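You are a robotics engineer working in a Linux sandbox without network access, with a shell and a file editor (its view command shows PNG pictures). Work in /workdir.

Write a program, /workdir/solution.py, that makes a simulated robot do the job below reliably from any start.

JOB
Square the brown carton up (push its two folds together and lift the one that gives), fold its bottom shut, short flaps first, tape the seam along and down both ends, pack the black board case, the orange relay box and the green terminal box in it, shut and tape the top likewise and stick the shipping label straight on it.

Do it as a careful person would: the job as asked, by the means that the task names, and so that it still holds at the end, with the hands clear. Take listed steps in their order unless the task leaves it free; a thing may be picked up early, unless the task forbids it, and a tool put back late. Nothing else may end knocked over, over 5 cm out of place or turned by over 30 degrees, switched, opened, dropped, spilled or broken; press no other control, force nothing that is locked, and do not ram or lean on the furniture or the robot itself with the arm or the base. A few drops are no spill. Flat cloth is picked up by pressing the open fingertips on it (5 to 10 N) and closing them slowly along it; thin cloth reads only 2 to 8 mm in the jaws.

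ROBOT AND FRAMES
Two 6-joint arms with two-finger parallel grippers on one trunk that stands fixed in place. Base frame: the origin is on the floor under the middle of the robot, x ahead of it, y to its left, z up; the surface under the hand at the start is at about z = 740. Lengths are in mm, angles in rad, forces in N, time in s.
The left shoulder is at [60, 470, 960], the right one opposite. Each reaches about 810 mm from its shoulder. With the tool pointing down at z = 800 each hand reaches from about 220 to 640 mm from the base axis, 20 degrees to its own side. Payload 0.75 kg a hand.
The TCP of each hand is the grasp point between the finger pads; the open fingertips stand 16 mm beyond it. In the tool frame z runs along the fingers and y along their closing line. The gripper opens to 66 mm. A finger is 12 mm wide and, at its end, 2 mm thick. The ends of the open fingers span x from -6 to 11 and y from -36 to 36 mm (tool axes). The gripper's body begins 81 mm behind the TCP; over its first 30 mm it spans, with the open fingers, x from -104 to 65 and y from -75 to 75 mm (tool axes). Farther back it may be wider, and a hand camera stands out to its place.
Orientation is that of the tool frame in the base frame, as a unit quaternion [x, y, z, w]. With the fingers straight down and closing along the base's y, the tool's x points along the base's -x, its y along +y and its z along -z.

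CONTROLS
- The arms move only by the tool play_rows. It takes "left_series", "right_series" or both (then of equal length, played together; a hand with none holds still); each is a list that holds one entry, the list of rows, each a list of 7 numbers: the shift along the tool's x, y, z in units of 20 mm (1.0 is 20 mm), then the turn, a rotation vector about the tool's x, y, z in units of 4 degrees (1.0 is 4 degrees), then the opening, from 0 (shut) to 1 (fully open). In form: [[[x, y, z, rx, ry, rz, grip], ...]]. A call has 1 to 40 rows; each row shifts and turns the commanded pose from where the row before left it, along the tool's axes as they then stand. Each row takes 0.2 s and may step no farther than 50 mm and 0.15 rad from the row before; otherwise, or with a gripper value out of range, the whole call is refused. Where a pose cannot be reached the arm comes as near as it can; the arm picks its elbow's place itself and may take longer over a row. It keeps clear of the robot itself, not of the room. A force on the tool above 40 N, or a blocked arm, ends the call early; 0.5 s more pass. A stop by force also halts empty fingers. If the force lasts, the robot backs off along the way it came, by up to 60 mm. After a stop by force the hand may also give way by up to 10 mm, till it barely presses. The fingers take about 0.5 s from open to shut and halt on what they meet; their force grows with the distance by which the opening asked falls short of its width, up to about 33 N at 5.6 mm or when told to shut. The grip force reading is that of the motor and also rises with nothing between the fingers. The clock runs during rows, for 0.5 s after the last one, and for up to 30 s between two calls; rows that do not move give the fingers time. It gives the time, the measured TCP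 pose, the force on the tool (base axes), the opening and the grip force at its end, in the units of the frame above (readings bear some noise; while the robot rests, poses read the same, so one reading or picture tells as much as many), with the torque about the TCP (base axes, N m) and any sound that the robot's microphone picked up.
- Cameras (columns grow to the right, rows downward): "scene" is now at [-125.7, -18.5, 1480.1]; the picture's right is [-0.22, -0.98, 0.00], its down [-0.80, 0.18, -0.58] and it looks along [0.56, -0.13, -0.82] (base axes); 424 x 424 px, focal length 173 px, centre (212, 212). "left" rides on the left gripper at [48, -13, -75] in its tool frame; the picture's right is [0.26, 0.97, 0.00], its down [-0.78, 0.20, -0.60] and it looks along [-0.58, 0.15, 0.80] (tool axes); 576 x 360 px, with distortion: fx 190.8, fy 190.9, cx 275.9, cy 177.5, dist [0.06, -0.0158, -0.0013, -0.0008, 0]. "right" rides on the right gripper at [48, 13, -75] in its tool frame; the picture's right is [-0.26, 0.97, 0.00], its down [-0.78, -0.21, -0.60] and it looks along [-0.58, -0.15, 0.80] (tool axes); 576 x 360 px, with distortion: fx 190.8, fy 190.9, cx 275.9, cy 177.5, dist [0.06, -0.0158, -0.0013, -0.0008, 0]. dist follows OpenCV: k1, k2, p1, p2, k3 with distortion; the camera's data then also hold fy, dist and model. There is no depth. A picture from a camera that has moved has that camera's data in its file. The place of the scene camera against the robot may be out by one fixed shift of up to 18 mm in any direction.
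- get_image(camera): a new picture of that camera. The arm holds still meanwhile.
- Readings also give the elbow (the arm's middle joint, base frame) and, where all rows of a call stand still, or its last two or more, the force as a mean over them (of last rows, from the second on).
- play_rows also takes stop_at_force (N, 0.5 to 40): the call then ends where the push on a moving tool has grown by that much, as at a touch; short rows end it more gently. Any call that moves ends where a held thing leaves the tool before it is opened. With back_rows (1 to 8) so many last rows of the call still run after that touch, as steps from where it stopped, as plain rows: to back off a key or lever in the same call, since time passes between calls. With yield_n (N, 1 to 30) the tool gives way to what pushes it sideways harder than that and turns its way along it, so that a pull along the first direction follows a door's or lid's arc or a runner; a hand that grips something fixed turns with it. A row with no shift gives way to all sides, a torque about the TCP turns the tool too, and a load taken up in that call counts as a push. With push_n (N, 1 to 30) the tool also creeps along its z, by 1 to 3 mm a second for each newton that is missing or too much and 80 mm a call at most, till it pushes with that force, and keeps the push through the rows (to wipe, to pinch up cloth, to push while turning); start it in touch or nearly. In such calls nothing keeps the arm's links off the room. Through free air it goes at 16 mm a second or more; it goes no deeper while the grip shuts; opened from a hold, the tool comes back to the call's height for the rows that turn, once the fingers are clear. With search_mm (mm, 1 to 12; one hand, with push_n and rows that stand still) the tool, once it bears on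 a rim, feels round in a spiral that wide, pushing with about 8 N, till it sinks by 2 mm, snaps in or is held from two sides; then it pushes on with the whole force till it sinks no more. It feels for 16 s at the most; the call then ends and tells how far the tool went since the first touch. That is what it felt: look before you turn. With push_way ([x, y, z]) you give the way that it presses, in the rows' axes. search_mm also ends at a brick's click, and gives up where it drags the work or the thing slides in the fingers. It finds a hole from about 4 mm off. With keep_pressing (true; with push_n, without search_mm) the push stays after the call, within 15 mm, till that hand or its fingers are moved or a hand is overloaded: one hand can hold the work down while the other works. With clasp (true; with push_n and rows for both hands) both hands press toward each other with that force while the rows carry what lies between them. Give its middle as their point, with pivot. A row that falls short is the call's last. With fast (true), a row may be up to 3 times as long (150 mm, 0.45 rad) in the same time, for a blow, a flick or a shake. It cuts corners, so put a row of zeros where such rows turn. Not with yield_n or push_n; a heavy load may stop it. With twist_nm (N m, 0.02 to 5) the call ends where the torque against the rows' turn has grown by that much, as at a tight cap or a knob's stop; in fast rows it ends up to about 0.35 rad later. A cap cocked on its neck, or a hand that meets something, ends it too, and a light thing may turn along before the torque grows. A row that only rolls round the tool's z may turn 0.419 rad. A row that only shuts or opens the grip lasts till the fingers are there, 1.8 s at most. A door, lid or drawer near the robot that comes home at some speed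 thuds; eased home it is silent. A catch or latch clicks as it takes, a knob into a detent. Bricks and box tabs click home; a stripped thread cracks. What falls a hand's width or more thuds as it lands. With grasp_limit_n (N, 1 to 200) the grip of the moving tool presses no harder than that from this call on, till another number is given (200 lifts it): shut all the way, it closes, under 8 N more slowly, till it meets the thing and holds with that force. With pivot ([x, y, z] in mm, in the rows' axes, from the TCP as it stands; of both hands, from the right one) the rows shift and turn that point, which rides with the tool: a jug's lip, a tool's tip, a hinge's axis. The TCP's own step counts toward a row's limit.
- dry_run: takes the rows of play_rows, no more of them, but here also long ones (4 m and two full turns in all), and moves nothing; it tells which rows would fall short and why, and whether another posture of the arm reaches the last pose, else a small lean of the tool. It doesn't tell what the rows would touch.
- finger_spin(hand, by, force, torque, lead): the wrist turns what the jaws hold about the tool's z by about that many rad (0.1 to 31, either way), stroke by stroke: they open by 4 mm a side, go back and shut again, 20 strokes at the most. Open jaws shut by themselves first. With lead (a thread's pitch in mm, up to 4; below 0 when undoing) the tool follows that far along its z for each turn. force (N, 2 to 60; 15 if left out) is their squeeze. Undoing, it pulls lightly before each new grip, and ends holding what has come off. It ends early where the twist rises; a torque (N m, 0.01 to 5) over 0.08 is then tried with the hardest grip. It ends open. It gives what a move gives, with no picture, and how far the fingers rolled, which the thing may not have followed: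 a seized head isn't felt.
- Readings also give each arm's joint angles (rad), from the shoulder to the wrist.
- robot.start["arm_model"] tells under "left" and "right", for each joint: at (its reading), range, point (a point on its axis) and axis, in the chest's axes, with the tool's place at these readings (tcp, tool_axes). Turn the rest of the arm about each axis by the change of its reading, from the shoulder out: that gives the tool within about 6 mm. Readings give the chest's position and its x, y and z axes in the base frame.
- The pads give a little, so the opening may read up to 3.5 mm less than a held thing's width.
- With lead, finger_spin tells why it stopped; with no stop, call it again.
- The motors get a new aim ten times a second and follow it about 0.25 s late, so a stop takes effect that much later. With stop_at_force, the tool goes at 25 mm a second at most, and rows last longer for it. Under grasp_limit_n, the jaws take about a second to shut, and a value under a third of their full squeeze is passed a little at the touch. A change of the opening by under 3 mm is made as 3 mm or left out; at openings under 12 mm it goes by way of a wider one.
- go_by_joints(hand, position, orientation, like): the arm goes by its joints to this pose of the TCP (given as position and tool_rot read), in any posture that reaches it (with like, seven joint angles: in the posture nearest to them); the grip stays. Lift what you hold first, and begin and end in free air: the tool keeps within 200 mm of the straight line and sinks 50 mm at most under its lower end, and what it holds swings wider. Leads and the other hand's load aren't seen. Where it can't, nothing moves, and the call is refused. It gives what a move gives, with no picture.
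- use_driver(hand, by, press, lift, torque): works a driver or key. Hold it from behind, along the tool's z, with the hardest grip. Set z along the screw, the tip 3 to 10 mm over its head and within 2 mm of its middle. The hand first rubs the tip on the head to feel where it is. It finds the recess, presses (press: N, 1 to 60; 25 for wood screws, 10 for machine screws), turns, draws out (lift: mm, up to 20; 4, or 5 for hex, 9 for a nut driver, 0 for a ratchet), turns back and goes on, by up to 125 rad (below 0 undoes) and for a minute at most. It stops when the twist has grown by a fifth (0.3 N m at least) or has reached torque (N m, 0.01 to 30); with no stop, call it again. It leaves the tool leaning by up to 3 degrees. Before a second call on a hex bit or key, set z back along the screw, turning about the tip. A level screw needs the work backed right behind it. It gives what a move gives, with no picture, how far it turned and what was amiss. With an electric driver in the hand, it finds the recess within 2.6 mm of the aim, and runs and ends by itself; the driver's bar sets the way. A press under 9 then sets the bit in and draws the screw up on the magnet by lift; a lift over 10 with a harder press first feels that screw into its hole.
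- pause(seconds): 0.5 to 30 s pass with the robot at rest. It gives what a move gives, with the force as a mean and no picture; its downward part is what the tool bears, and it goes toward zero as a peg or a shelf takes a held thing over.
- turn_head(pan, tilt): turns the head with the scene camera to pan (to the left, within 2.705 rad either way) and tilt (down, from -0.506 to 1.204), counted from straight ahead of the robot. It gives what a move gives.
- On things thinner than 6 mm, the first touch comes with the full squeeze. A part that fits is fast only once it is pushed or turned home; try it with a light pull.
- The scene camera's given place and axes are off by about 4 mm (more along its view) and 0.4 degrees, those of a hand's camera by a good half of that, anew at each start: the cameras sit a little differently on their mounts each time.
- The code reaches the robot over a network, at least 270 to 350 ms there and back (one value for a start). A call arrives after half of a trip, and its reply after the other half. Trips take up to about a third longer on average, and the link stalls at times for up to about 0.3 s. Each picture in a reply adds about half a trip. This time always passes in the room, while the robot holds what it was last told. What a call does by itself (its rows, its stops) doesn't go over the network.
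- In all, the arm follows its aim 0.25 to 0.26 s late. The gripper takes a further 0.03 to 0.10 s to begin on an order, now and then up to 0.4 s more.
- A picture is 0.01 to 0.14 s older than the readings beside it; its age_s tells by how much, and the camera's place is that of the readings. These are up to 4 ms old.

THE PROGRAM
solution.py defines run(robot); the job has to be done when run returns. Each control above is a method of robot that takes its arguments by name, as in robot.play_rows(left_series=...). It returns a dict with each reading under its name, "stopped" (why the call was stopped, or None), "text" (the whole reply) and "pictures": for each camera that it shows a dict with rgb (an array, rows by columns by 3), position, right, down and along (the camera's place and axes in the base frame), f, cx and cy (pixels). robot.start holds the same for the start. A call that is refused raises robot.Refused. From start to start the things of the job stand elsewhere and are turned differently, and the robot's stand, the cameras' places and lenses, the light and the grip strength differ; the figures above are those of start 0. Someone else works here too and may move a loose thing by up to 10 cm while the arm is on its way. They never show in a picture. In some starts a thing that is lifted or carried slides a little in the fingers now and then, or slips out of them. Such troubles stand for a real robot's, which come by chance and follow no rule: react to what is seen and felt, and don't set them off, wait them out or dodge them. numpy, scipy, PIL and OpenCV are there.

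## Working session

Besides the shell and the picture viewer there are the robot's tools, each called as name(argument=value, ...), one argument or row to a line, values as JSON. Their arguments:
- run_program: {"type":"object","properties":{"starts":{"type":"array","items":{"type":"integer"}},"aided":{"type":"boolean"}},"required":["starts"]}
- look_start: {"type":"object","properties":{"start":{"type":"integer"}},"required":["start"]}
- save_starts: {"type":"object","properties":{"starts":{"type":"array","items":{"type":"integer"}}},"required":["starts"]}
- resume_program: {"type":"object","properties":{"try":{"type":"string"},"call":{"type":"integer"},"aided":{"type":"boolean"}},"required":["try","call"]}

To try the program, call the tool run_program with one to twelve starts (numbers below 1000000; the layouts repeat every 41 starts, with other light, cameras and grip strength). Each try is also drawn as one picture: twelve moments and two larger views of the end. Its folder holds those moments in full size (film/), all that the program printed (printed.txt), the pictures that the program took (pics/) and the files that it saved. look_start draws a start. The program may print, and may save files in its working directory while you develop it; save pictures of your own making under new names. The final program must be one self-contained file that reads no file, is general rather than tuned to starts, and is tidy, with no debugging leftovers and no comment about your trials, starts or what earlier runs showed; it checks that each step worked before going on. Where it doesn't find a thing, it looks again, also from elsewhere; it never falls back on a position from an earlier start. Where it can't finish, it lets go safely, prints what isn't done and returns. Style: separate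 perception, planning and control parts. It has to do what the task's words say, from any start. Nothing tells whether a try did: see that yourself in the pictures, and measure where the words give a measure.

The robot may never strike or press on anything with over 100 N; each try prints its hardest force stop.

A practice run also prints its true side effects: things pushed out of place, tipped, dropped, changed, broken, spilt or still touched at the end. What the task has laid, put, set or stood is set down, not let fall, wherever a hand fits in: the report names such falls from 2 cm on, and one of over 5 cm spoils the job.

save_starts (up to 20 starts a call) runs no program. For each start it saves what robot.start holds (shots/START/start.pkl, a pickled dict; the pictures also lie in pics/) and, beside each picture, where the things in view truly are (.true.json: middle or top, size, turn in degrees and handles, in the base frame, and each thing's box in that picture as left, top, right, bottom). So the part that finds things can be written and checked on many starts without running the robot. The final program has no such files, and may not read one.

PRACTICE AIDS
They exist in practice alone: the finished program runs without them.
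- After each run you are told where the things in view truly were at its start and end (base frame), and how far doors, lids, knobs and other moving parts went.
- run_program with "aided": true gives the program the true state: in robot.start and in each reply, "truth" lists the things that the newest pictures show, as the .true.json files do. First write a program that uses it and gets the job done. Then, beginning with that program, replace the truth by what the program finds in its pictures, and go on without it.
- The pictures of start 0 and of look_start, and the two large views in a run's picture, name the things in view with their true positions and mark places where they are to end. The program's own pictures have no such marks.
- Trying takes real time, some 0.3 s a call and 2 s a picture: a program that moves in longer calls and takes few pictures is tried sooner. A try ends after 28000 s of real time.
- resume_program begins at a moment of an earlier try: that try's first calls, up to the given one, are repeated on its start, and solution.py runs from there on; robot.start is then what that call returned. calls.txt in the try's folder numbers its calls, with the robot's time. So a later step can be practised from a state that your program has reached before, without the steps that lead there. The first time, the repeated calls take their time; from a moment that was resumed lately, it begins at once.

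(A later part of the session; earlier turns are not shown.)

```bash
cd /workdir && ls && wc -l src/*.py && ./lc 62_2 140 180
```

```text
__pycache__
cal
exp
lc
lg
lgg
mk
pics
runs
shots
solution.py
src
src_old
start0
v
    31 src/body.py
    60 src/carton.py
   159 src/control.py
   167 src/dev.py
    88 src/eyes.py
   151 src/geo.py
    68 src/hands.py
    10 src/head.py
   405 src/job.py
   272 src/layout.py
   451 src/moves.py
   224 src/plan.py
   145 src/see.py
    55 src/things.py
   220 src/vision.py
  2506 total
02:13:54
== 062_start2
#140 R(450 -267 963) e(-4 -0 2)1
#141 R(288 -277 895) e(1 2 0)1
#142 R(286 -279 896) e(-1 -0 1)0
*143 carton ly (419 -173 -71) a88 (0 0 -0 0) err(1 2 -0 0) a88 f0.91
#144 R(286 -279 895) e(-1 -1 1)0
#145 R(320 -253 896) e(-1 -2 1)0
#146 R(323 -249 892) e(1 2 -3)0
#147 R(321 -250 898) e(-1 0 3)0
#148 R(322 -251 893) e(0 -1 -1)0
#149 R(322 -251 893) e(1 -1 -2)0 g2.6
#150 R(321 -251 911) e(-0 -1 -4)1 g2.4 C(412 -176 755) y-72 t2
#151 R(392 -220 1034) e(3 -3 -7)1 g2.4 C(348 -198 843) y-68 t47
#152 R(474 -176 994) e(3 -2 -7)1 g2.4 C(316 -202 873) y-65 t89
#153 R(474 -178 980) e(3 -4 -4)0 g2.4 C(315 -203 864) y-65 t90
*154 carton bu (387 -173 -65) a87 (0 1 1 -0) err(1 1 0 0) a87 f0.93 f0.34
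@4 fold its bottom shut (#154, 358 s, cpu 25)
*155 carton bu (387 -173 -65) a87 (0 2 1 -0) err(1 2 0 0) a87 f0.93 f0.93 f0.77 f0.73 f0.72 f0.58
*156 carton bu (387 -173 -65) a87 (0 2 2 -0) err(1 2 0 0) a87 f0.93
#157 L(321 498 1270) e(-3 1 3)1
#158 L(395 -9 973) e(-1 1 -0)0
#159 L(407 -63 968) e(-12 -4 -4)2 F(-13 18 2) R(478 -181 980) e(7 -7 -4)1 F(-5 -7 8) g2.6 C(345 -255 864) y-66 t90 BB=-3 LB=16 Lw=109
#160 L(417 -90 962) e(-13 -7 8)2 F(-16 23 10) R(487 -193 979) e(16 -20 -5)4 F(-3 -9 8) g3.5 C(376 -291 864) y-67 t90 BB=-9 Lw=124
!#163 auto pictures
#164 L(416 -96 942) e(-14 -13 22)2 F(-5 8 21) g53.0 R(490 -196 978) e(19 -23 -5)5 F(14 -4 12) g4.0 C(386 -300 864) y-67 t90 Lw=128
!#167 auto pictures
#168 L(417 -94 934) e(-13 -11 13)2 F(-5 4 14) g42.6 C(411 -308 864) y-66 t90 BB=-6 LB=10 Lw=135
!#171 auto pictures
! at move:1772 < perform:1936 < run:1940 < shut:2259
! Trouble: the left fingers read 43 mm instead of 3 mm
#172 R(479 -183 973) e(7 -9 -10)1 C(429 -309 864) y-61 t90 RB=4
#173 R(493 -219 1012) e(2 -2 -9)1 C(470 -305 864) y-52 t90
#174 L(428 -83 913) e(-2 0 -8)1 C(440 -295 864) y-40 t90 BB=-1 LB=6 Lw=99
#175 L(411 -43 962) e(-0 -1 2)1
#176 R(325 -495 1269) e(1 1 1)0
#177 L(322 497 1266) e(-2 1 -2)0
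@4 fold its bottom shut (#177, 401 s, cpu 27)
*178 carton bu (481 -226 -40) a96 (-0 3 1 -0) f0.35 f0.35 f0.24 f0.26 f0.26 f0.20 s0.65 f0.88 2s
*179 carton bu (481 -227 -40) a98 (-0 4 1 -0) f0.88
! at approach:1928 < aim:2059 < aim_at_carton:2070 < bring_carton:2240 < shut:2259
! Trouble: the right arm cannot reach all the way
#180 R(286 -493 1312) e(0 -0 -2)0
```

```bash
cd /workdir && cat src/job.py
```

```text
# ---------------------------------------------------------------- control: the job
class Job:
    """The steps of the job. Each looks first, so that it can be tried again from whatever state a failure has left."""

    def __init__(self, robot):
        self.rig, self.world = Rig(robot), World()
        self.eyes, self.hands = Eyes(self.rig, self.world), Hands(self.rig, self.world)
        self.left, self.right = self.rig.arms.values()
        self.layout = None
        self.gun_home = self.gun_rest = None       # where the gun belongs, and where it rests while the job lasts
        self.gun_roll = 0
        self.taken_from = None                     # where the box in a hand came from

    def steps(self):
        return ([("find the carton and learn the arms", self.calibrate), ("find the other things", self.survey),
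                 ("square the carton up", self.square_up), ("stand it bottom up", self.stand_up),
                 ("fold its bottom shut", self.shut), ("tape its bottom", self.tape), ("turn it over", self.turn_over),
                 ("open it wide", self.open_wide)] + [(f"pack the {box.name}", functools.partial(self.pack, box)) for box in BOXES]
                + [("fold its top shut", self.shut), ("tape its top", self.tape), ("put the tape gun back", self.put_gun_back),
                   ("stick the label on", self.stick_label), ("clear the hands", lambda: self.hands.park(*HANDS))])

    def run(self):
        steps = self.steps()
        for index, (_, step) in enumerate(steps):
            try:
                self.persist(step, "right", "left")
            except Trouble:
                return print("Not done:", "; ".join(what for what, _ in steps[index:]))
        print("The carton is packed, taped and labelled.")

    def persist(self, action, *hands, tries=4):
        """Try an action till it works; after each failure these hands let go and withdraw."""
        for left in reversed(range(tries)):
            try:
                return action()
            except Trouble as trouble:
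                print("Trouble:", trouble)
                for way_out, hand in itertools.chain(*(((self.unload, hand), (self.hands.back_off, hand)) for hand in hands),
                                                     ((self.hands.park, hand) for hand in hands)):
                    with contextlib.suppress(Trouble):
                        way_out(hand)
                if not left:
                    raise

    def unload(self, hand):
        """Set down what a hand still holds."""
        shape, grip = self.world.loads.get(hand, (None, None))
        if shape is GUN and self.right.gap > 12:
            self.rig.move(right=(self.right.target.shifted(60 * Z), GUN_WEIGHT), pace=8)
            self.lay_gun_down()
        elif shape in BOXES and self.rig.arms[hand].holds(shape.size[1]):
            self.rig.move(**{hand: self.rig.arms[hand].target.shifted(50 * Z)}, pace=10)
            self.set_box_down(hand, shape, self.taken_from)

    # ---- looking for things
    def find(self, name, spot, hands):
        """Look till spot(view) has found it: with the scene camera, again with these hands out of the way, then with theirs."""
        if spot(self.rig.look("scene")):
            return
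        self.hands.park(*hands)
        if spot(self.rig.look("scene")):
            return
        for hand in hands:
            for aside in (0, 250, 450):
                middle = vec(450, -100 - SENSE[hand] * aside, BENCH)
                if (self.hands.point_camera(hand, middle + lattice((-130, 130, 2), (-130, 130, 2), (0, 0, 1)), middle + vec(-60, 0, 330))
                        and spot(self.rig.look(hand))):
                    return
            self.hands.park(hand)
        raise Trouble(f"the {name} is not to be seen")

    def idle(self):
        """The hands that neither hold nor press anything."""
        return [hand for hand, arm in self.rig.arms.items()
                if not (hand in self.world.loads or arm.push.any() or arm.gap > arm.opening + 1)]

    def find_thing(self, shape):
        self.find(shape.name, lambda view: self.eyes.thing(view, shape), self.idle())
        return self.world.places[shape]

    def find_carton(self, *guesses, give=5.0):
        guesses = guesses or [self.world.carton]
        self.world.carton = guesses[0]
        self.find("carton", lambda view: self.eyes.carton(view, guesses, give), self.idle())
        return self.world.carton

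    def find_lying(self, likeliest):
        return self.find_carton(likeliest, *(likeliest.but(angle=angle) for angle in (30, 2, 60, 80, 15, 45, 100)), give=8)

    def find_flaps(self):
        """Find the standing carton, whose upper flaps may have sprung back from any stage of their folding."""
        sprung = (0, 0, 0, 45), (0, 45, 15, 45), (25, 88, 15, 88), (48, 88, 15, 88), (48, 88, 48, 88)
        return self.find_carton(self.world.carton, *(self.world.carton.but(upper=upper) for upper in sprung))

    def aim(self, planner, look):
        """Go to where a plan begins and look again, till what it is for is seen where the plan has it. Gives the plan."""
        plan = planner()
        for _ in range(4):
            self.hands.approach(plan)
            look()
            plan = planner()
            if all((vec(*self.rig.arms[hand].target.gap(course(plan, hand)[0][0])) < (20, 12)).all() for hand in HANDS if hand in plan[0]):
                return plan
        raise Trouble("a thing does not stay in its place")

    def aim_at(self, shape, hand, planner):
        return self.aim(lambda: planner(self.world.places[shape]), lambda: self.eyes.closely(shape, hand) or self.find_thing(shape))

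    def aim_at_carton(self, planner):
        return self.aim(lambda: planner(self.world.carton), self.find_carton)

    def calibrate(self):
        self.hands.park(*HANDS)
        self.find("flat carton", self.eyes.flat_carton, HANDS)
        views = self.eyes.views(["scene"], Carton)
        for hand in HANDS:
            for q in calibration_postures(hand, self.world.carton, self.hands.obstacles(hand)):
                self.hands.travel(hand, q, margin=50, rest=1)
                views += self.eyes.views([hand], Carton)
            self.hands.park(hand)
        self.eyes.calibrate(views)

    def survey(self):
        self.find_carton()
        for shape in THINGS:
            self.find_thing(shape)
        self.hands.park(*HANDS)
        self.eyes.bench()
        self.layout = Layout(self.world)

    # ---- small things
    def pick_box(self, hand, box, grip):
        """Take a box with that grip, or the same from its other end if it has been turned."""
        first = self.world.places[box]

        def planner(pose):
            self.taken_from = pose @ Pose(R=rot(Z, 180 * int(pose.R[:, 0] @ first.R[:, 0] < 0)))
            if grasp_merit(hand, self.taken_from @ grip, self.world.blocks(box)) < -0.5:
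                raise Trouble(f"the {box.name} is out of the {hand} hand's reach")
            return plan_picking(hand, box, self.taken_from, grip)

        self.hands.perform(self.aim_at(box, hand, planner))
        self.world.loads[hand] = box, grip
        del self.world.places[box]

    def set_box_down(self, hand, box, goal):
        self.hands.run(plan_placing(hand, box, goal, self.world.loads[hand][1]))
        del self.world.loads[hand]
        self.world.places[box] = goal

    def nudge(self, box):
        pose, (plan, goal) = self.world.places[box], self.layout.choose_nudge(box)
        self.hands.approach(plan)
        if self.find_thing(box).gap(pose)[0] < 10:
            self.hands.perform(plan[1:])
            self.world.places[box] = goal
        self.hands.park(*self.idle())

    def move_box(self, box, choose_move, good):
        """Move a box, from hand to hand if need be, till its place is good."""
        for _ in range(6):
            pose = self.find_thing(box)
            if good(pose):
                return
            if not pick_merit(box, pose, self.world.blocks(box) + self.layout.fixed):
                self.nudge(box)
                continue
            move = choose_move()
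            if move is None:
                break
            hand, grip, goal = move
            self.pick_box(hand, box, grip)
            self.set_box_down(hand, box, goal)
            self.hands.park(hand)
        raise Trouble(f"there is no good place for the {box.name}")

    def make_room(self, cloud):
        """Move the gun and the boxes out of a cloud of points."""
        if room_for(GUN, self.find_thing(GUN), cloud) < 12:
            self.slide_gun(self.layout.choose_gun_rest(self.world.places[GUN], np.vstack([cloud, self.layout.taken])))
        for box in sorted((box for box in BOXES if box in self.world.places), key=lambda box: -self.world.places[box].p[1]):
            self.persist(lambda: self.move_box(box, lambda: self.layout.choose_parking(box, cloud),
                                               lambda pose: room_for(box, pose, cloud) > 10), *HANDS, tries=3)

    def grasp_gun(self, planner):
        """The plan for a move of the gun, with the hand at its beginning."""
        plan = self.aim_at(GUN, "right", planner)
        self.gun_home = self.gun_home or self.world.places[GUN]
        return plan

    def slide_gun(self, goal):
        for _ in range(3):
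            mm, degrees = self.find_thing(GUN).gap(goal)
            if mm < 15 and degrees < 6:
                return
            self.hands.perform(self.grasp_gun(lambda gun: plan_gun_sliding(gun, goal)))
            self.world.places[GUN] = goal
            self.hands.park("right")
        raise Trouble("the tape gun does not slide to its place")

    def take_gun(self):
        self.slide_gun(self.layout.choose_gun_rest(self.find_thing(GUN), self.layout.taken))
        self.gun_roll, _ = choose_gun_roll(self.world.places[GUN], self.world.carton)
        plan = self.grasp_gun(lambda gun: plan_gun_grasp(gun, self.gun_roll) + plan_gun_lifting(gun, self.world.carton))
        self.hands.perform(plan[:-2])
        self.gun_rest = self.world.places.pop(GUN)
        self.world.loads["right"] = GUN, GUN_GRIP
        self.hands.perform(plan[-2:])

    def lay_gun_down(self):
        grip = self.world.loads["right"][1]
        self.hands.perform(plan_gun_return(self.world.carton, grip, self.gun_rest))
        self.hands.perform(plan_gun_laying(self.gun_rest, self.eyes.gun_grip(), self.gun_roll))
        del self.world.loads["right"]
        self.world.places[GUN] = self.gun_rest

    def put_gun_back(self):
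        self.slide_gun(self.gun_home)

    # ---- the carton
    def drag(self):
        """Drag the flat carton to where it can be squared."""
        for _ in range(8):
            flat = self.find_carton()
            if self.layout.suits(flat):
                return self.make_room(squaring_sweep(flat, self.layout.work))
            plan, goal = self.layout.choose_drag(flat)
            self.make_room(low(sweep(plan), shifting_sweep(flat, flat.place, goal.place)))
            self.hands.approach(plan)
            if self.find_carton().pose.gap(flat.pose)[0] < 15:
                self.hands.perform(plan[1:])
                self.world.carton = goal
            self.hands.park(*HANDS)
        raise Trouble("the flat carton does not come to its place")

    def square_up(self):
        def planner(carton):
            if carton.angle < 10 and not self.layout.suits(carton):
                raise Trouble("the flat carton has been moved")
            return Squaring(carton).plan()

        if self.find_lying(self.world.carton).angle < 10:
            self.drag()
        if self.world.carton.angle < 76:
            self.aim_at_carton(planner)
            self.hands.perform(Squaring(self.world.carton).feeling())
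            self.push_folds(Squaring(self.world.carton, self.right.pose.p[2] - self.right.target.p[2]))
            self.hands.park("left")
            self.find_lying(squared(self.world.carton))
        if abs(self.world.carton.angle - 90) > 14:
            raise Trouble(f"the carton's corner stands at {self.world.carton.angle:.0f} degrees")

    def push_folds(self, squaring):
        def excess():
            """How much farther apart than planned the hands are."""
            return self.left.pose.gap(self.right.pose)[0] - self.left.target.gap(self.right.target)[0]

        self.hands.perform(squaring.gripping())
        before = excess()
        if before < -20:
            raise Trouble("a fingertip has missed its fold")
        self.hands.perform(squaring.opening())
        if not -20 < excess() - before < 7:
            self.hands.perform(squaring.lifting((squaring.first,)))
            raise Trouble("the carton does not give")
        self.hands.perform(squaring.finishing())

    def stand_up(self):
        carton = self.world.carton
        standing = carton.but(place=self.layout.work, stance=BOTTOM_UP)
        if self.find_carton(carton, standing).stance == LYING:
            self.hands.perform(self.aim_at_carton(lambda lying: plan_standing(lying, standing)))
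            if self.find_carton(standing, carton).stance == LYING:
                raise Trouble("the carton still lies")

    def bring_carton(self, place, *pinch):
        """Take the standing carton by its back flap, unless it is held so already, and bring it to a place."""
        if not self.right.holds(BOARD):
            self.find_carton()
            self.hands.perform(self.aim_at_carton(lambda carton: plan_pinching(carton, *pinch)))
        for _ in range(3):
            carton = self.find_carton()
            goal = carton.but(place=place)
            if (vec(*carton.pose.gap(goal.pose)) < (12, 4)).all():
                return carton
            self.hands.perform(plan_shifting(carton, self.right.target, goal))
            self.world.carton = goal
        raise Trouble("the carton does not come to its place")

    def shut(self):
        """Fold the upper flaps in, the short ones first; the left hand is left pressing the long ones down."""
        def folded(**flaps):
            upper = dict(zip(("front", "right", "back", "left"), self.world.carton.upper)) | flaps
            return self.find_carton(self.world.carton.but(angle=90, upper=tuple(upper.values())), give=2)

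        if min(self.find_flaps().upper) > 35:
            return self.hold_shut()
        pinch = (25, 52, 1) if self.world.carton.stance == BOTTOM_UP else (20, 45, -1)
        self.hands.run(plan_left_flap(self.bring_carton(self.layout.work, *pinch)))
        self.hands.back_off("right", 50)
        self.hands.run(plan_right_flap(folded(left=92, back=0), self.left.target))
        self.hands.run(plan_front_flap(folded(right=90, back=38), self.left.target))
        self.hands.run(plan_back_flap(folded(front=90, back=15)))
        self.hands.back_off("right", 90)
        folded(back=90)
        self.check_pressing()

    def hold_shut(self):
        self.hands.perform(self.aim_at_carton(plan_holding))
        self.check_pressing()

    def check_pressing(self):
        if abs(self.left.pose.p[2] - self.left.target.p[2]) > 15:
            raise Trouble("the flaps do not lie flat")

    def tape(self):
        """Tape down the right end, along the seam and down the left end."""
        if not self.left.push.any():
            self.find_flaps()
            self.hold_shut()
        self.persist(self.take_gun, "right", tries=3)
        carton = self.find_carton(self.world.carton.but(upper=SHUT_FLAPS), give=2)
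        self.hands.perform(plan_taping_end(carton, self.eyes.gun_grip(), RIGHT))
        self.hands.perform(plan_taping_seam(carton, self.eyes.gun_grip(), RIGHT))
        self.hands.back_off("left", 75)
        carton = self.find_carton(give=2)
        self.hands.run(plan_steadying(carton, BACK))
        self.hands.perform(plan_taping_seam(carton, self.world.loads["right"][1], LEFT))
        grip, carton = self.eyes.gun_grip(), self.find_carton(give=2)
        self.hands.perform(plan_taping_end(carton, grip, LEFT) + plan_gun_leaving(carton, grip))
        self.hands.back_off("left", 75)
        self.lay_gun_down()
        self.check_tape()

    def check_tape(self):
        carton = self.find_carton(give=2)
        seam, *ends = tape_spots(carton)
        shares = {"seam": self.eyes.share("scene", seam, "tape", Carton)}
        for hand, spots in zip(HANDS, ends):
            if self.hands.point_camera(hand, spots, carton.top @ vec(240 * SENSE[hand], 0, 40)):
                shares[hand + " end"] = self.eyes.share(hand, spots, "tape", Carton)
        for where, share in shares.items():
            if share < 0.5:
                raise Trouble(f"there is no tape on the {where}")

    def turn_over(self):
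        carton = self.world.carton
        if carton.stance == BOTTOM_UP and self.find_carton(carton, turned_over(carton)).stance == BOTTOM_UP:
            self.make_room(turning_sweep(self.world.carton))
            self.hands.perform(self.aim_at_carton(lambda carton: plan_turning(carton, turned_over(carton))))
            if self.find_carton(turned_over(self.world.carton), self.world.carton).stance == BOTTOM_UP:
                raise Trouble("the carton has not turned over")

    def open_wide(self):
        """Bend the front flap out, and bring the carton to where the right hand can reach into it."""
        self.hands.park("left")
        carton = self.world.carton
        if self.find_carton(carton, carton.but(upper=(-32, 0, 0, 0))).upper[FRONT] > -20:
            self.hands.run(plan_splaying(self.bring_carton(self.layout.work, -30, 25, -1)))
            self.world.carton = self.world.carton.but(upper=(-32, 0, 0, 0))
            self.hands.park("left")
        if self.bring_carton(self.layout.pack, -30, 25, -1).upper[FRONT] > -15:
            raise Trouble("the front flap does not stay out")
        self.hands.back_off("right")

    def pack(self, box):
        def packing(pose):
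            return choose_packing_grip(box, pose, self.world.blocks(box) + self.layout.fixed)

        if self.find_carton().pose.gap(self.world.carton.but(place=self.layout.pack).pose)[0] > 30:
            self.open_wide()
        self.move_box(box, lambda: self.layout.choose_handing(box), lambda pose: packing(pose)[1] > 3)
        grip = packing(self.world.places[box])[0]
        self.pick_box("right", box, grip)
        self.hands.perform(self.aim_at_carton(lambda carton: plan_packing(carton, box, grip)))
        del self.world.loads["right"]
        lid = in_carton(self.world.carton, box, grip, SLOTS[box][0], 0, 0) @ (box.size * lattice((-0.3, 0.3, 5), (-0.2, 0.2, 3), (1, 1, 1)))
        if self.hands.point_camera("right", lid, self.world.carton.top @ (190 * Z)) and self.eyes.share("right", lid, "print") < 0.3:
            self.hands.park("right")
            if self.eyes.thing(self.rig.look("scene"), box):
                raise Trouble(f"the {box.name} is not in the carton")

    def stick_label(self):
        carton, feeder = self.find_carton(), self.find_thing(FEEDER)
        turn, _ = choose_label_turn(feeder, carton, carton.blocks())
        plan = self.aim(lambda: plan_label_taking(self.world.places[FEEDER], turn) + plan_label_laying(label_goal(carton), turn),
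                        lambda: self.find_thing(FEEDER))
        self.hands.perform(plan[:len(plan_label_taking(feeder, turn))])
        self.eyes.share("left", self.left.pose @ label_grip(15, turn).inv() @ lattice((-25, 25, 5), (-25, 25, 5), (0, 0, 1)), "print")
        goal = label_goal(self.find_carton())
        plan = plan_label_laying(goal, turn)
        self.hands.approach(plan, ["right"])
        self.hands.perform(plan)
        self.hands.run(plan_steadying(self.world.carton, FRONT))
        self.hands.perform(plan_label_pressing(goal))
        self.hands.back_off("left")
        spots = goal @ lattice((-57, 57, 5), (-38, 38, 5), (0, 0, 1))
        if self.hands.point_camera("right", spots, goal @ (190 * Z)):
            self.eyes.share("right", spots, "print", Carton)
        self.hands.park(*HANDS)
        self.eyes.share("scene", spots, "print", Carton)


def run(robot):
    Job(robot).run()
```

```bash
cd /workdir && cat src/moves.py
```

```text
# ---------------------------------------------------------------- planning: the moves of each step
# A plan is a list of stages, each the arguments of one Rig.move. A first stage is reached through free air.
NO_PUSH = np.zeros(3)
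LEVEL = vec(1, 1, 0)
GUN_WEIGHT = 5.5 * Z
SLOTS = dict(zip(BOXES, ((-66, -22), (66, 22), (0, 0))))     # where along the carton a box goes, and the hand's lean there


def leaning(toward, degrees):
    """The tool's z when the hand leans that far from upright, toward a side."""
    return -np.cos(np.radians(degrees)) * Z - np.sin(np.radians(degrees)) * toward


def slanting(*leans):
    """The tool's z when the hand leans toward several sides at once, each a side and degrees."""
    return unit(-Z - sum(np.tan(np.radians(degrees)) * toward for toward, degrees in leans))


def fingertips(point, R, pressing=NO_PUSH):
    """The tool pose with the axes R whose fingertips, pressing that way, touch the point."""
    return Pose(point - R @ (vec(2, 0, 16) + vec(6, 2, 0) * np.tanh(4 * pressing @ R)), R)


def against(waypoints, down, share=1.0):
    """The pushes with which the other hand keeps the carton in place against those of the waypoints."""
    return [-share * LEVEL * push - down * Z for _, push in waypoints]


def plan_dragging(hand, spot, start, end):
    """A hand presses on a spot of the flat carton and draws it along."""
    first, last = (resting(*place) @ spot for place in (start, end))
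    home = LEVEL * (SHOULDER[hand] - (first + last) / 2)
    R = axes(leaning(unit(home), np.interp(np.linalg.norm(home), (420, 620), (15, 42))), x=SENSE[hand] * np.cross(home, Z))
    way = [fingertips(resting(*place) @ spot, R, -Z) for place in np.linspace(start, end, 5)]
    return [{hand: (way[0].shifted(70 * Z), 0)}, {hand: [way[0].shifted(14 * Z), way[0], -8 * Z], "pace": 8},
            {hand: way[1:], "pace": 10}, {hand: [NO_PUSH, way[-1].shifted(70 * Z)], "pace": 12}]


def together(plans):
    return [functools.reduce(dict.__or__, stages) for stages in zip(*plans)]


def squared(carton):
    """What squaring makes of a lying carton."""
    return carton.but(place=place_of(resting(*carton.place) @ Pose(np.interp(carton.angle, (15, 75), (40, 0)) * X)), angle=88)


class Squaring:
    """The parts of squaring a lying carton. It only gives if its folds are pushed together at the height of their creases.

    floor is how much higher than thought the right hand has felt the bench to be."""

    def __init__(self, carton, floor=0.0):
        self.first, self.base, self.floor = carton.angle, resting(*carton.place), floor
        self.along, self.across = self.base.R[:, :2].T

    def fold(self, angle, side):
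        shift = np.ptp(np.interp((self.first, angle), (15, 75), (0, 40)))
        return self.base @ (vec(shift + side * LENGTH / 2, 0, BOARD) + (side > 0) * WIDTH * rot(Y, -angle)[:, 0])

    def stop(self, angle, away=0, up=0):
        """The shut left hand on the bench at the left fold."""
        R = axes(leaning(-self.along, 38), x=-self.across)
        return fingertips(self.fold(angle, -1) - (2 + away) * self.along + (up - 2) * Z, R)

    def fork(self, angle, away=0, up=0, lean=30, finger=1):
        """The open right hand with its right fingertip (1) or its left one (-1) at the right fold."""
        R = axes(leaning(self.along, lean), x=-self.across)
        tip = self.fold(angle, 1) + away * self.along + (up + self.floor - 1) * Z
        return fingertips(tip, R).shifted(-finger * np.sign(self.along @ R[:, 1]) * OPEN / 2 * R[:, 1])

    def feeling(self):
        """Both hands come down beside the folds; those of a flat carton are low enough for both to feel the bench."""
        first, flat = self.first, self.first < 6
        down = (BENCH + 2 - self.fold(first, 1)[2]) * flat
        return [dict(left=(self.stop(first, 13, 70), 0), right=(self.fork(first, 22, 70), OPEN)),
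                dict(left=self.stop(first, 10, 12), right=self.fork(first, 13, down + 12), pace=12, settle=1.5),
                dict(left=(self.stop(first, 8), -4 * Z), right=(self.fork(first, 13, down), -6 * Z * flat), pace=4, rest=1)]

    def gripping(self):
        return [dict(right=(self.fork(self.first, 8), NO_PUSH), pace=4, settle=0.8),
                dict(left=(self.stop(self.first), -2 * Z), right=self.fork(self.first), pace=4)] + self.lifting((self.first,))

    def lifting(self, *stretches):
        def stage(angles):
            forces = np.interp(angles, (8, 15, 25, 35, 45, 60), (20, 16, 12, 8, 6, 5))
            downs = np.interp(angles, (8, 15, 60, 88), (-2, 0, 0, 4))
            return dict(left=[(self.stop(a), force * self.along + min(down, 0) * Z) for a, force, down in zip(angles, forces, downs)],
                        right=[(self.fork(a), force * unit(self.fold(a, -1) - self.fold(a, 1)) - max(down, 0) * Z)
                               for a, force, down in zip(angles, forces, downs)], pace=10)

        return [stage([angle for angle in angles if angle >= self.first]) for angles in stretches if max(angles) >= self.first]

    def opening(self):
        return self.lifting((8,), (15,), (22, 30))

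    def finishing(self):
        """Up to square; then the right hand presses on top, the left one leaves, and the carton is bent over and let back."""
        def pressing(angle, down, up=0):
            return self.fork(angle, -64, BOARD + 1 + up, -8, -1), -down * (Z + np.interp(angle, (88, 100), (0.2, 0)) * self.along)

        return self.lifting((35, 45, 60), (75, 88)) + [
            dict(right=[(self.fork(88, lean=3), -4.5 * self.along - 12 * Z), pressing(88, 22)], pace=10),
            dict(left=[(self.stop(88, 10, 3), NO_PUSH), self.stop(88, 50, 8)], right=[pressing(91, 22), pressing(100, 20)], pace=8),
            dict(left=self.stop(88, 130, 200)),
            dict(right=[pressing(*point) for point in ((110, 13), (120, 10), (130, 10), (137, 20))], pace=8, rest=5),
            dict(right=[pressing(*point) for point in ((135, 6), (120, 4), (105, 1, 3), (90, 0, 12))], pace=8),
            dict(right=self.fork(88, -40, 60, 10, -1))]

    def plan(self):
        return self.feeling() + self.gripping() + self.opening() + self.finishing()


def plan_pinching(carton, along, lean, camera):
    """The right hand takes the back flap by its faces, with its camera above (1) or below (-1)."""
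    flap = carton.flap(BACK, carton.upper[BACK])
    z = flap.R @ vec(-np.sin(np.radians(lean)), -np.cos(np.radians(lean)), 0)
    tool = Pose(flap @ vec(along, FLAP - 17, 0) - 16 * z, axes(z, x=camera * flap.R[:, 1]))
    return [dict(right=(tool.shifted(30 * flap.R[:, 1]).backed(20), 30)), dict(right=tool, pace=8, settle=1.5),
            dict(right=0, rest=3, holds=BOARD)]


def standing_poses(carton, goal, shares, lift):
    """The carton's poses on its way from lying to standing on its open top flaps."""
    poses = [carton.pose.toward(goal.pose, share) for share in shares]
    for pose, tilt in zip(poses, np.radians(90 * np.array(shares))):
        pose.p[2] = BENCH + lift + BOTTOM_UP * np.sin(tilt) + (WIDTH / 2 + BOARD) * np.cos(tilt)
    return poses


def plan_standing(carton, goal):
    pinching = plan_pinching(carton, 25, 52, 1)
    grip = carton.pose.inv() @ pinching[1]["right"]

    def stage(shares, lift, pace):
        return dict(right=[pose @ grip for pose in standing_poses(carton, goal, shares, lift)], pace=pace)

    return pinching + [stage([0], 20, 6), stage(np.linspace(0.1, 0.5, 5), 20, 12), stage(np.linspace(0.6, 1, 5), 20, 12),
                       stage([1], 3, 4) | dict(holds=BOARD)]


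def plan_shifting(carton, tool, goal):
    """The right hand, at tool on the back flap, takes the standing carton to the goal."""
    end = goal.pose @ carton.pose.inv() @ tool
    lift = 15 * Z * (carton.stance == BOTTOM_UP)
    return [dict(right=[(tool.shifted(lift), NO_PUSH), end.shifted(lift), end], pace=8, turn=2, holds=BOARD)]


def on_flap(carton, side, fold, out, along, R, share=0.8, outside=1):
    """Fingertips on an upper flap, `out` from its crease, and the push that bends the crease that far."""
    flap = carton.flap(side, fold)
    pressing = outside * flap.R[:, 2]
    moment = share * (350 if side in (LEFT, RIGHT) else 520) * np.clip(outside * fold / 12, 0, 1)
    return fingertips(flap @ vec(along, out, -outside * BOARD / 2), R, pressing), moment / out * pressing


def from_end(carton, side, lean):
    outward = -carton.wall(side).R[:, 2]
    return axes(leaning(outward, lean), x=outward)


SHORT_FOLDS = (((0, 62, 1), (12, 62, 1), (30, 62, 1)), ((45, 60, 0.8), (60, 58, 0.8)), ((80, 52, 0.7), (97, 49, 0.6)))


def plan_left_flap(carton):
    """While the right hand holds the back flap, the left one straddles it, folds the left flap in and takes the hold over."""
    carton = carton.but(place=place_of(carton.pose @ Pose((1.5 + WIDTH / 2 * np.cos(np.radians(carton.angle))) * X)), angle=90)

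    def at(fold, out, share):
        return on_flap(carton, LEFT, fold, out, (WIDTH + BOARD) / 2, from_end(carton, LEFT, 48), share)

    ways = [[at(*fold) for fold in folds] for folds in SHORT_FOLDS]
    return ([dict(left=(at(-22, 62, 0)[0], 50))] + [dict(left=way, right=against(way, 4), pace=8) for way in ways]
            + [dict(left=0, rest=2, holds=BOARD), dict(right=(30, NO_PUSH), rest=1)])


def leaned_flap(carton, tool, fold):
    """Where a tool that pinches the upright back flap is when that has been folded so far."""
    return carton.flap(BACK, fold) @ carton.flap(BACK, 0).inv() @ tool


def plan_right_flap(carton, holder):
    """The right hand folds the right flap in; the left one, at holder, leans the back flap over both short ones."""
    def at(fold, out, share):
        return on_flap(carton, RIGHT, fold, out, np.interp(fold, (20, 70), (-15, 10)), from_end(carton, RIGHT, 45), share)

    ways = [[at(*fold) for fold in folds] for folds in SHORT_FOLDS]
    return ([dict(right=(at(-22, 62, 0)[0], 0))] + [dict(right=way, left=against(way, 7), pace=8) for way in ways]
            + [dict(left=[(leaned_flap(carton, holder, fold), -7 * Z) for fold in (10, 20, 30, 38)], turn=3),
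               dict(right=(ways[-1][-1][0].backed(90), NO_PUSH), pace=12)])


def plan_front_flap(carton, holder):
    """The right hand folds the front flap down and keeps it there; the left one makes way, then lets go of the back flap."""
    outward, rightward = -carton.wall(FRONT).R[:, 2], carton.pose.R[:, 0]

    def stage(*folds):
        way = []
        for fold, out, lean, share in folds:
            z = slanting((outward, lean), (rightward, 40))
            way.append(on_flap(carton, FRONT, fold, out, -35, axes(z, y=np.cross(z, rightward)), share))
        return dict(right=way, left=against(way, 7), pace=8)

    ready, upright = stage((-20, 62, 25, 0))["right"][0][0], [leaned_flap(carton, holder, fold) for fold in (-10, -20, -32)]
    return [dict(right=(ready.shifted(min(carton.upper[FRONT], 0) * (0.2 * Z - 1.3 * outward)), 0)), dict(right=ready, pace=8),
            stage((0, 62, 25, 1), (12, 62, 25, 1), (30, 62, 25, 1), (42, 60, 22, 0.8)), dict(left=upright, turn=3),
            stage((60, 58, 18, 0.8), (75, 55, 12, 0.8), (90, 52, 8, 0.8)),
            dict(right=-15 * Z, left=NO_PUSH), dict(left=34, rest=1), dict(left=upright[-1].backed(80), pace=12)]


def astride_seam(carton, fold):
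    """The open left hand with one fingertip on the back flap; when that is down, the other is on the front flap."""
    flap, out = carton.flap(BACK, fold), np.interp(fold, (20, 45, 70, 90), (60, 55, 48, 42.6))
    R = from_end(carton, LEFT, 45)
    return (Pose(flap @ vec(-55, out, -BOARD / 2) - 34 * carton.pose.R[:, 1] - R @ vec(8, 0, 16), R),
            416 / out * np.clip((fold - 15) / 25, 0, 1) * flap.R[:, 2])


def plan_back_flap(carton):
    """The left hand folds the back flap down and holds both long flaps."""
    ready = astride_seam(carton, 5)[0]
    ways = [[astride_seam(carton, fold) for fold in folds] for folds in ((20, 35, 50), (65, 80, 90))]
    return ([dict(left=(ready.shifted(40 * Z), OPEN)), dict(left=ready, pace=10, settle=1.5)]
            + [dict(left=way, right=against(way, 15, 0.5), pace=8) for way in ways] + [dict(left=-22 * Z, right=-5 * Z)])


def plan_holding(carton):
    """The left hand presses both long flaps down, which have been folded before."""
    tool = astride_seam(carton, 90)[0]
    return [dict(left=(tool.shifted(85 * Z), OPEN)), dict(left=(tool.shifted(25 * Z), -12 * Z), pace=6),
            dict(left=(tool, -22 * Z), pace=6)]


def plan_steadying(carton, side):
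    """The shut left hand presses on the shut carton, at its back beside the tape gun's way or at its front beside the label."""
    spot, heading, lean, roll, force = ((-70, 52), -36, 58, -68, 24) if side == BACK else ((-95, -45), 0, 45, 0, 12)
    R = axes(leaning(carton.pose.R @ rot(Z, heading) @ -X, lean), x=-Z) @ rot(Z, roll)
    tool = fingertips(carton.top @ vec(*spot, 0), R, -Z)
    return [dict(left=(tool.shifted(30 * Z), 0)), dict(left=tool, pace=6), dict(left=-force * Z)]


def gun_rolled(gun, roll, lift=0):
    """The gun rolled up on the edge of its side plate."""
    return gun.turned(rot(gun.R[:, 0], roll), gun @ vec(141, -62, 0)).shifted(lift * Z)


def plan_gun_grasp(gun, roll, grip=GUN_GRIP):
    tool = gun @ grip
    tool = tool.turned(rot(gun.R[:, 0], roll), tool.p).shifted(0.3 * max(roll - 6, 0) * Z)
    return [dict(right=(tool.backed(70), 42)), dict(right=tool.backed(8), pace=10, settle=1.5), dict(right=tool, pace=5),
            dict(right=0, rest=3, holds=22)]


def plan_gun_sliding(gun, goal):
    grasp = plan_gun_grasp(gun, 0, GUN_GRIP @ Pose(R=rot(Z, 180)))
    end = goal @ gun.inv() @ grasp[2]["right"]
    return grasp + [dict(right=(end, 2 * Z), pace=8, turn=2, holds=22), dict(right=(42, NO_PUSH), rest=2),
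                    dict(right=end.backed(70), pace=12)]


def gun_over(roller, way, pitch):
    """The gun on edge with its roller at that point, going that way; its nose points back (0), down (90) or ahead (180)."""
    nose = leaning(way, 90 - pitch)
    R = np.column_stack([nose, np.cross(np.cross(Z, way), nose), np.cross(Z, way)])
    return Pose(roller - R @ ROLLER, R)


def roller_at(carton, grip, s, z, pitch, push=(0, 0), lead=0):
    """The waypoint for the roller s along the seam, leftward, and z above it; lead makes up for the grip's give."""
    way = -carton.pose.R[:, 0]
    tool = gun_over(carton.top.p + s * way + z * Z, way, pitch) @ grip
    return tool.turned(rot(np.cross(Z, way), -lead), tool.p), GUN_WEIGHT + push[0] * way + push[1] * Z


def gun_carrying(gun, carton, grip):
    """The waypoints between the gun's place and the carton's right end; the gun stays on edge, where it pivots least."""
    lifted = gun_rolled(gun, 60, 20) @ grip
    return [(lifted, GUN_WEIGHT), lifted.turned(rot(Z, -10), lifted.p).shifted(10 * Z),
            gun_over(vec(540, -600, BENCH + 100), rot(Z, 140) @ X, 25) @ grip, roller_at(carton, grip, -220, 10, 100)]


def plan_gun_lifting(gun, carton):
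    return [dict(right=[(gun_rolled(gun, roll) @ GUN_GRIP, 3 * Z) for roll in (20, 30, 45, 60)], turn=4),
            dict(right=gun_carrying(gun, carton, GUN_GRIP) + [roller_at(carton, GUN_GRIP, -165, -8, 142)], holds=22)]


def plan_gun_return(carton, grip, gun):
    """From above the carton to just over the gun's place."""
    return [dict(right=[roller_at(carton, grip, -150, 70, 95)] + gun_carrying(gun, carton, grip)[::-1], holds=22)]


def plan_gun_laying(gun, grip, roll):
    tool = gun @ grip
    tool = tool.turned(rot(gun.R[:, 0], roll), tool.p).shifted(0.7 * roll * Z)
    return [dict(right=(gun_rolled(gun, 60, 20) @ grip, GUN_WEIGHT), pace=10), dict(right=(gun_rolled(gun, 60) @ grip, 3 * Z), pace=5),
            dict(right=[gun_rolled(gun, angle) @ grip for angle in (45, 30, 20)] + [(tool, NO_PUSH)], turn=4),
            dict(right=42, rest=2), dict(right=tool.backed(70), pace=12)]


def rolling(carton, grip, *strokes, resist=True):
    """Stages for strokes of the roller, while the left hand holds the carton down and, if it resists, against them."""
    ways = [[roller_at(carton, grip, *point) for point in stroke] for stroke in strokes]
    return [dict(right=way, left=against(way, 23, resist), pace=6, turn=3, holds=22) for way in ways]


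def plan_taping_end(carton, grip, side):
    """Roll the tape down an end, then take the roller off: up onto the top at the right end, away over the blade at the left."""
    way, pitch = (-1, 142) if side == RIGHT else (1, 28)
    depth = 62 if carton.stance == BOTTOM_UP else 52

    def pressed(z, down=3.4):
        return 124 * way, z, pitch, (-8 * way, -down), -2 * way

    leaving = ([[(-136, 7 - depth, 142), (-136, 5, 125), (-128, 24, 110), (-104, 22, 98)]] if side == RIGHT else
               [[(135, 4 - depth, 40)], [(190, 2 - depth, 70), (240, 12 - depth, 88)]])
    return ([dict(right=roller_at(carton, grip, 138 * way, -9, pitch), pace=8, turn=3, settle=1.5)]
            + rolling(carton, grip, [(127 * way, -9, pitch), pressed(-11, 2.4)], [pressed(-17), pressed(-35)], [pressed(-depth)])
            + rolling(carton, grip, *leaving))


def plan_taping_seam(carton, grip, side):
    """Roll the tape along the right or the left half of the seam."""
    if side == RIGHT:
        return rolling(carton, grip, [(-104, 22, 98)], [(-104, 13, 98, (0, -3), -1), (-104, 10, 98, (0, -11), -2)],
                       [(-90, 10, 104, (3, -11))], [(5, 10, 104, (3, -11))], resist=False)
    return rolling(carton, grip, [(100, 10, 104, (3, -11))], [(102, 20, 100), (125, 20, 70), (136, 5, 40), (138, -9, 28)])


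def plan_gun_leaving(carton, grip):
    return [dict(right=[roller_at(carton, grip, 200, 50, 80), roller_at(carton, grip, 100, 70, 85)], holds=22)]


def turning_pose(carton, goal, share, lift):
    """The carton on its way over: the axes that it has when upright."""
    tilt, flip = np.radians(180 * share), Pose(R=rot(X, 180))
    pose = (carton.pose @ flip).toward(goal.pose @ flip, min(1, 2.5 * share)) @ Pose(R=rot(X, 180 * share))
    pose.p[2] = BENCH + lift + (BOTTOM_UP if share < 0.5 else UPRIGHT) * abs(np.cos(tilt)) + (WIDTH / 2 + BOARD) * np.sin(tilt)
    return pose


def plan_turning(carton, goal):
    """Clasp the carton by its ends, lift it and turn it over."""
    def stage(shares, lift, push=10, gap=0, opening=OPEN, **manner):
        for hand in HANDS:
            manner[hand] = []
            for share in shares:
                hold = turning_pose(carton, goal, share, lift) @ Pose(12 * Z, rot(X, 20 * (hand == "left")))
                inward, tilt = -SENSE[hand] * hold.R[:, 0], np.radians(14 * (2 * share - 1))
                R = axes(np.cos(tilt) * inward - np.sin(tilt) * hold.R[:, 2], x=-hold.R[:, 2])
                manner[hand].append((fingertips(hold.p - (LENGTH / 2 + BOARD + gap) * inward, R, inward), opening, push * inward))
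        return manner

    return ([stage([0], 25, 0, 30), stage([0], 0, 0, 15, settle=1.5), stage([0], 0, 0, pace=6), stage([0], 0), stage([0], 15, pace=6)]
            + [stage(shares, 15, pace=10, turn=3) for shares in np.linspace(0.05, 1, 20).reshape(4, 5)]
            + [stage([1], 1, pace=4), stage([1], 1, 0), stage([1], 25, 0, 30, pace=8), stage([1], 90, 0, 40)])


def plan_splaying(carton):
    """While the right hand holds the back flap, the left one bends the front flap out, which makes room for packing."""
    inward = carton.wall(FRONT).R[:, 2]
    R = axes(slanting((inward, 5), (-carton.pose.R[:, 0], 46)), x=-inward)

    def way(*folds):
        return [on_flap(carton, FRONT, fold, 62, 45, R, share, -1) for fold, share in folds]

    ready = way((0, 0))[0][0].shifted(18 * inward)
    ways = [way((0, 1), (-12, 1), (-24, 1)), way((-36, 1), (-48, 1)), way((-60, 1)), way((-50, 0.4), (-35, 0), (-15, 0))]
    return ([dict(left=(ready.shifted(40 * Z), 0)), dict(left=ready, pace=10)]
            + [dict(left=points, right=against(points, 6), pace=6) for points in ways]
            + [dict(left=ways[-1][-1][0].shifted(50 * Z), right=NO_PUSH)])


def box_grip(end, lean, camera, offset, height=10):
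    """The tool's pose on a box: leaning toward an end, its camera on that side (1) or the other, offset away from that end."""
    return fingertips(vec(-end * offset, 0, height), axes(leaning(end * X, lean), x=camera * end * X))


def packing_grip(box, end):
    return box_grip(end, 22, 1, box.size[0] / 2 - 16, 12)


def plan_picking(hand, box, pose, grip):
    tool = pose @ grip
    return [{hand: (tool.shifted(65 * Z), OPEN)}, {hand: tool.shifted(28 * Z), "pace": 10, "settle": 1.5}, {hand: tool, "pace": 6},
            {hand: 0, "rest": 2, "holds": box.size[1]}, {hand: (tool.shifted(50 * Z), 1.5 * Z), "pace": 10, "holds": box.size[1]}]


def plan_placing(hand, box, pose, grip):
    tool = pose @ grip
    return [{hand: tool.shifted(50 * Z)}, {hand: tool.shifted(12 * Z), "pace": 10, "settle": 1.5, "holds": box.size[1]},
            {hand: tool, "pace": 4}, {hand: (OPEN, NO_PUSH), "rest": 2}, {hand: tool.shifted(65 * Z)}]


def in_carton(carton, box, grip, x, lean, lift):
    """The pose of a box that lies across the carton, x along it and rolled by lean, with the fingers near the front wall."""
    pose = Pose((0, box.size[0] / 2 - 63, 0), rot(Z, 90 * np.sign(grip.R[0, 0])))
    pose = pose.turned(rot(Y, -lean), pose @ grip @ vec(2, 0, 16))
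    lowest = points_on(placed(pose, box.hull))[:, 2].min()
    return carton.pose @ pose.shifted(vec(x, 0, lift - lowest + SUNK + BOARD / 2 - HEIGHT / 2))


def plan_packing(carton, box, grip):
    (x, lean), width = SLOTS[box], box.size[1]
    above, inside, *down = (in_carton(carton, box, grip, share * x, tilt * lean, lift) @ grip
                            for share, tilt, lift in ((0, 0, 190), (0, 0, 45), (0.5, 0.8, 25), (1, 1, 10), (1, 1, 2)))
    return [dict(right=(above, 1.5 * Z)), dict(right=inside, pace=10, holds=width), dict(right=down[:2], pace=6, turn=3),
            dict(right=down[2], pace=4), dict(right=(width + 12, NO_PUSH), rest=3), dict(right=down[2].backed(28), pace=6),
            dict(right=[inside, above], pace=12)]


def label_grip(pitch, turn):
    """The tool's pose on the label's end, fingers above and below; the hand comes from turn degrees to the left."""
    R = rot(Y, pitch) @ rot(Z, -turn) @ axes(X, x=Y)
    return fingertips(vec(14 - LABEL.size[0] / 2, 0, 0), R)


def plan_label_taking(feeder, turn):
    label = feeder @ LABEL_ON_FEEDER
    tool, out = label @ label_grip(15, turn), -label.R[:, 0]
    return [dict(left=(tool.backed(45), 24)), dict(left=tool.backed(20), pace=8, settle=1.5), dict(left=tool, pace=6),
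            dict(left=0, rest=3), dict(left=tool.shifted(40 * out + 12 * Z), pace=5),
            dict(left=[tool.shifted(70 * out + 55 * Z), tool.shifted(70 * out + 110 * Z)], pace=8)]


def label_goal(carton):
    return carton.top @ Pose(30 * Y)


def over_label(label, s, z, opening, force=0):
    """The right hand's fingertips z above the laid label and s along it."""
    return fingertips(label @ vec(s, 0, z), axes(leaning(label.R[:, 0], 35), x=label.R[:, 0])), opening, -force * Z


def plan_label_laying(label, turn):
    """The left hand lays the label from its drooping end on; the right one holds it while the left one slips out."""
    def held(s, z, pitch):
        return (label @ label_grip(pitch, turn)).shifted(label.R @ vec(s, 0, z))

    return ([dict(left=held(14, 75, 15), right=over_label(label, 105, 55, 50))]
            + [dict(left=held(*point), pace=5) for point in ((13, 48, 15), (7, 30, 18), (2, 15, 21), (0, 3, 23))]
            + [dict(right=[over_label(label, 40, 20, 50), over_label(label, 40, 0, 50), over_label(label, 40, 0, 50, 6)], pace=6),
               dict(right=[over_label(label, 40, 8, 50), over_label(label, 5, 12, 50), over_label(label, 5, 0, 50, 6)], pace=6),
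               dict(left=(held(0, 9, 23), 12), rest=2), dict(left=held(0, 11, 23).shifted(-35 * label.R[:, 0]), pace=4),
               dict(left=held(-80, 60, 23)), dict(right=over_label(label, 5, 25, 50))])


def plan_label_pressing(label):
    """The right hand draws its fingertips over the whole label."""
    return [dict(right=[over_label(label, -52, 12, opening), over_label(label, -52, 0, opening, 6),
                        over_label(label, 52, 0, opening, 6), over_label(label, 52, 12, opening)], pace=8)
            for opening in (64, 36, 10)] + [dict(right=over_label(label, 80, 70, OPEN))]
```

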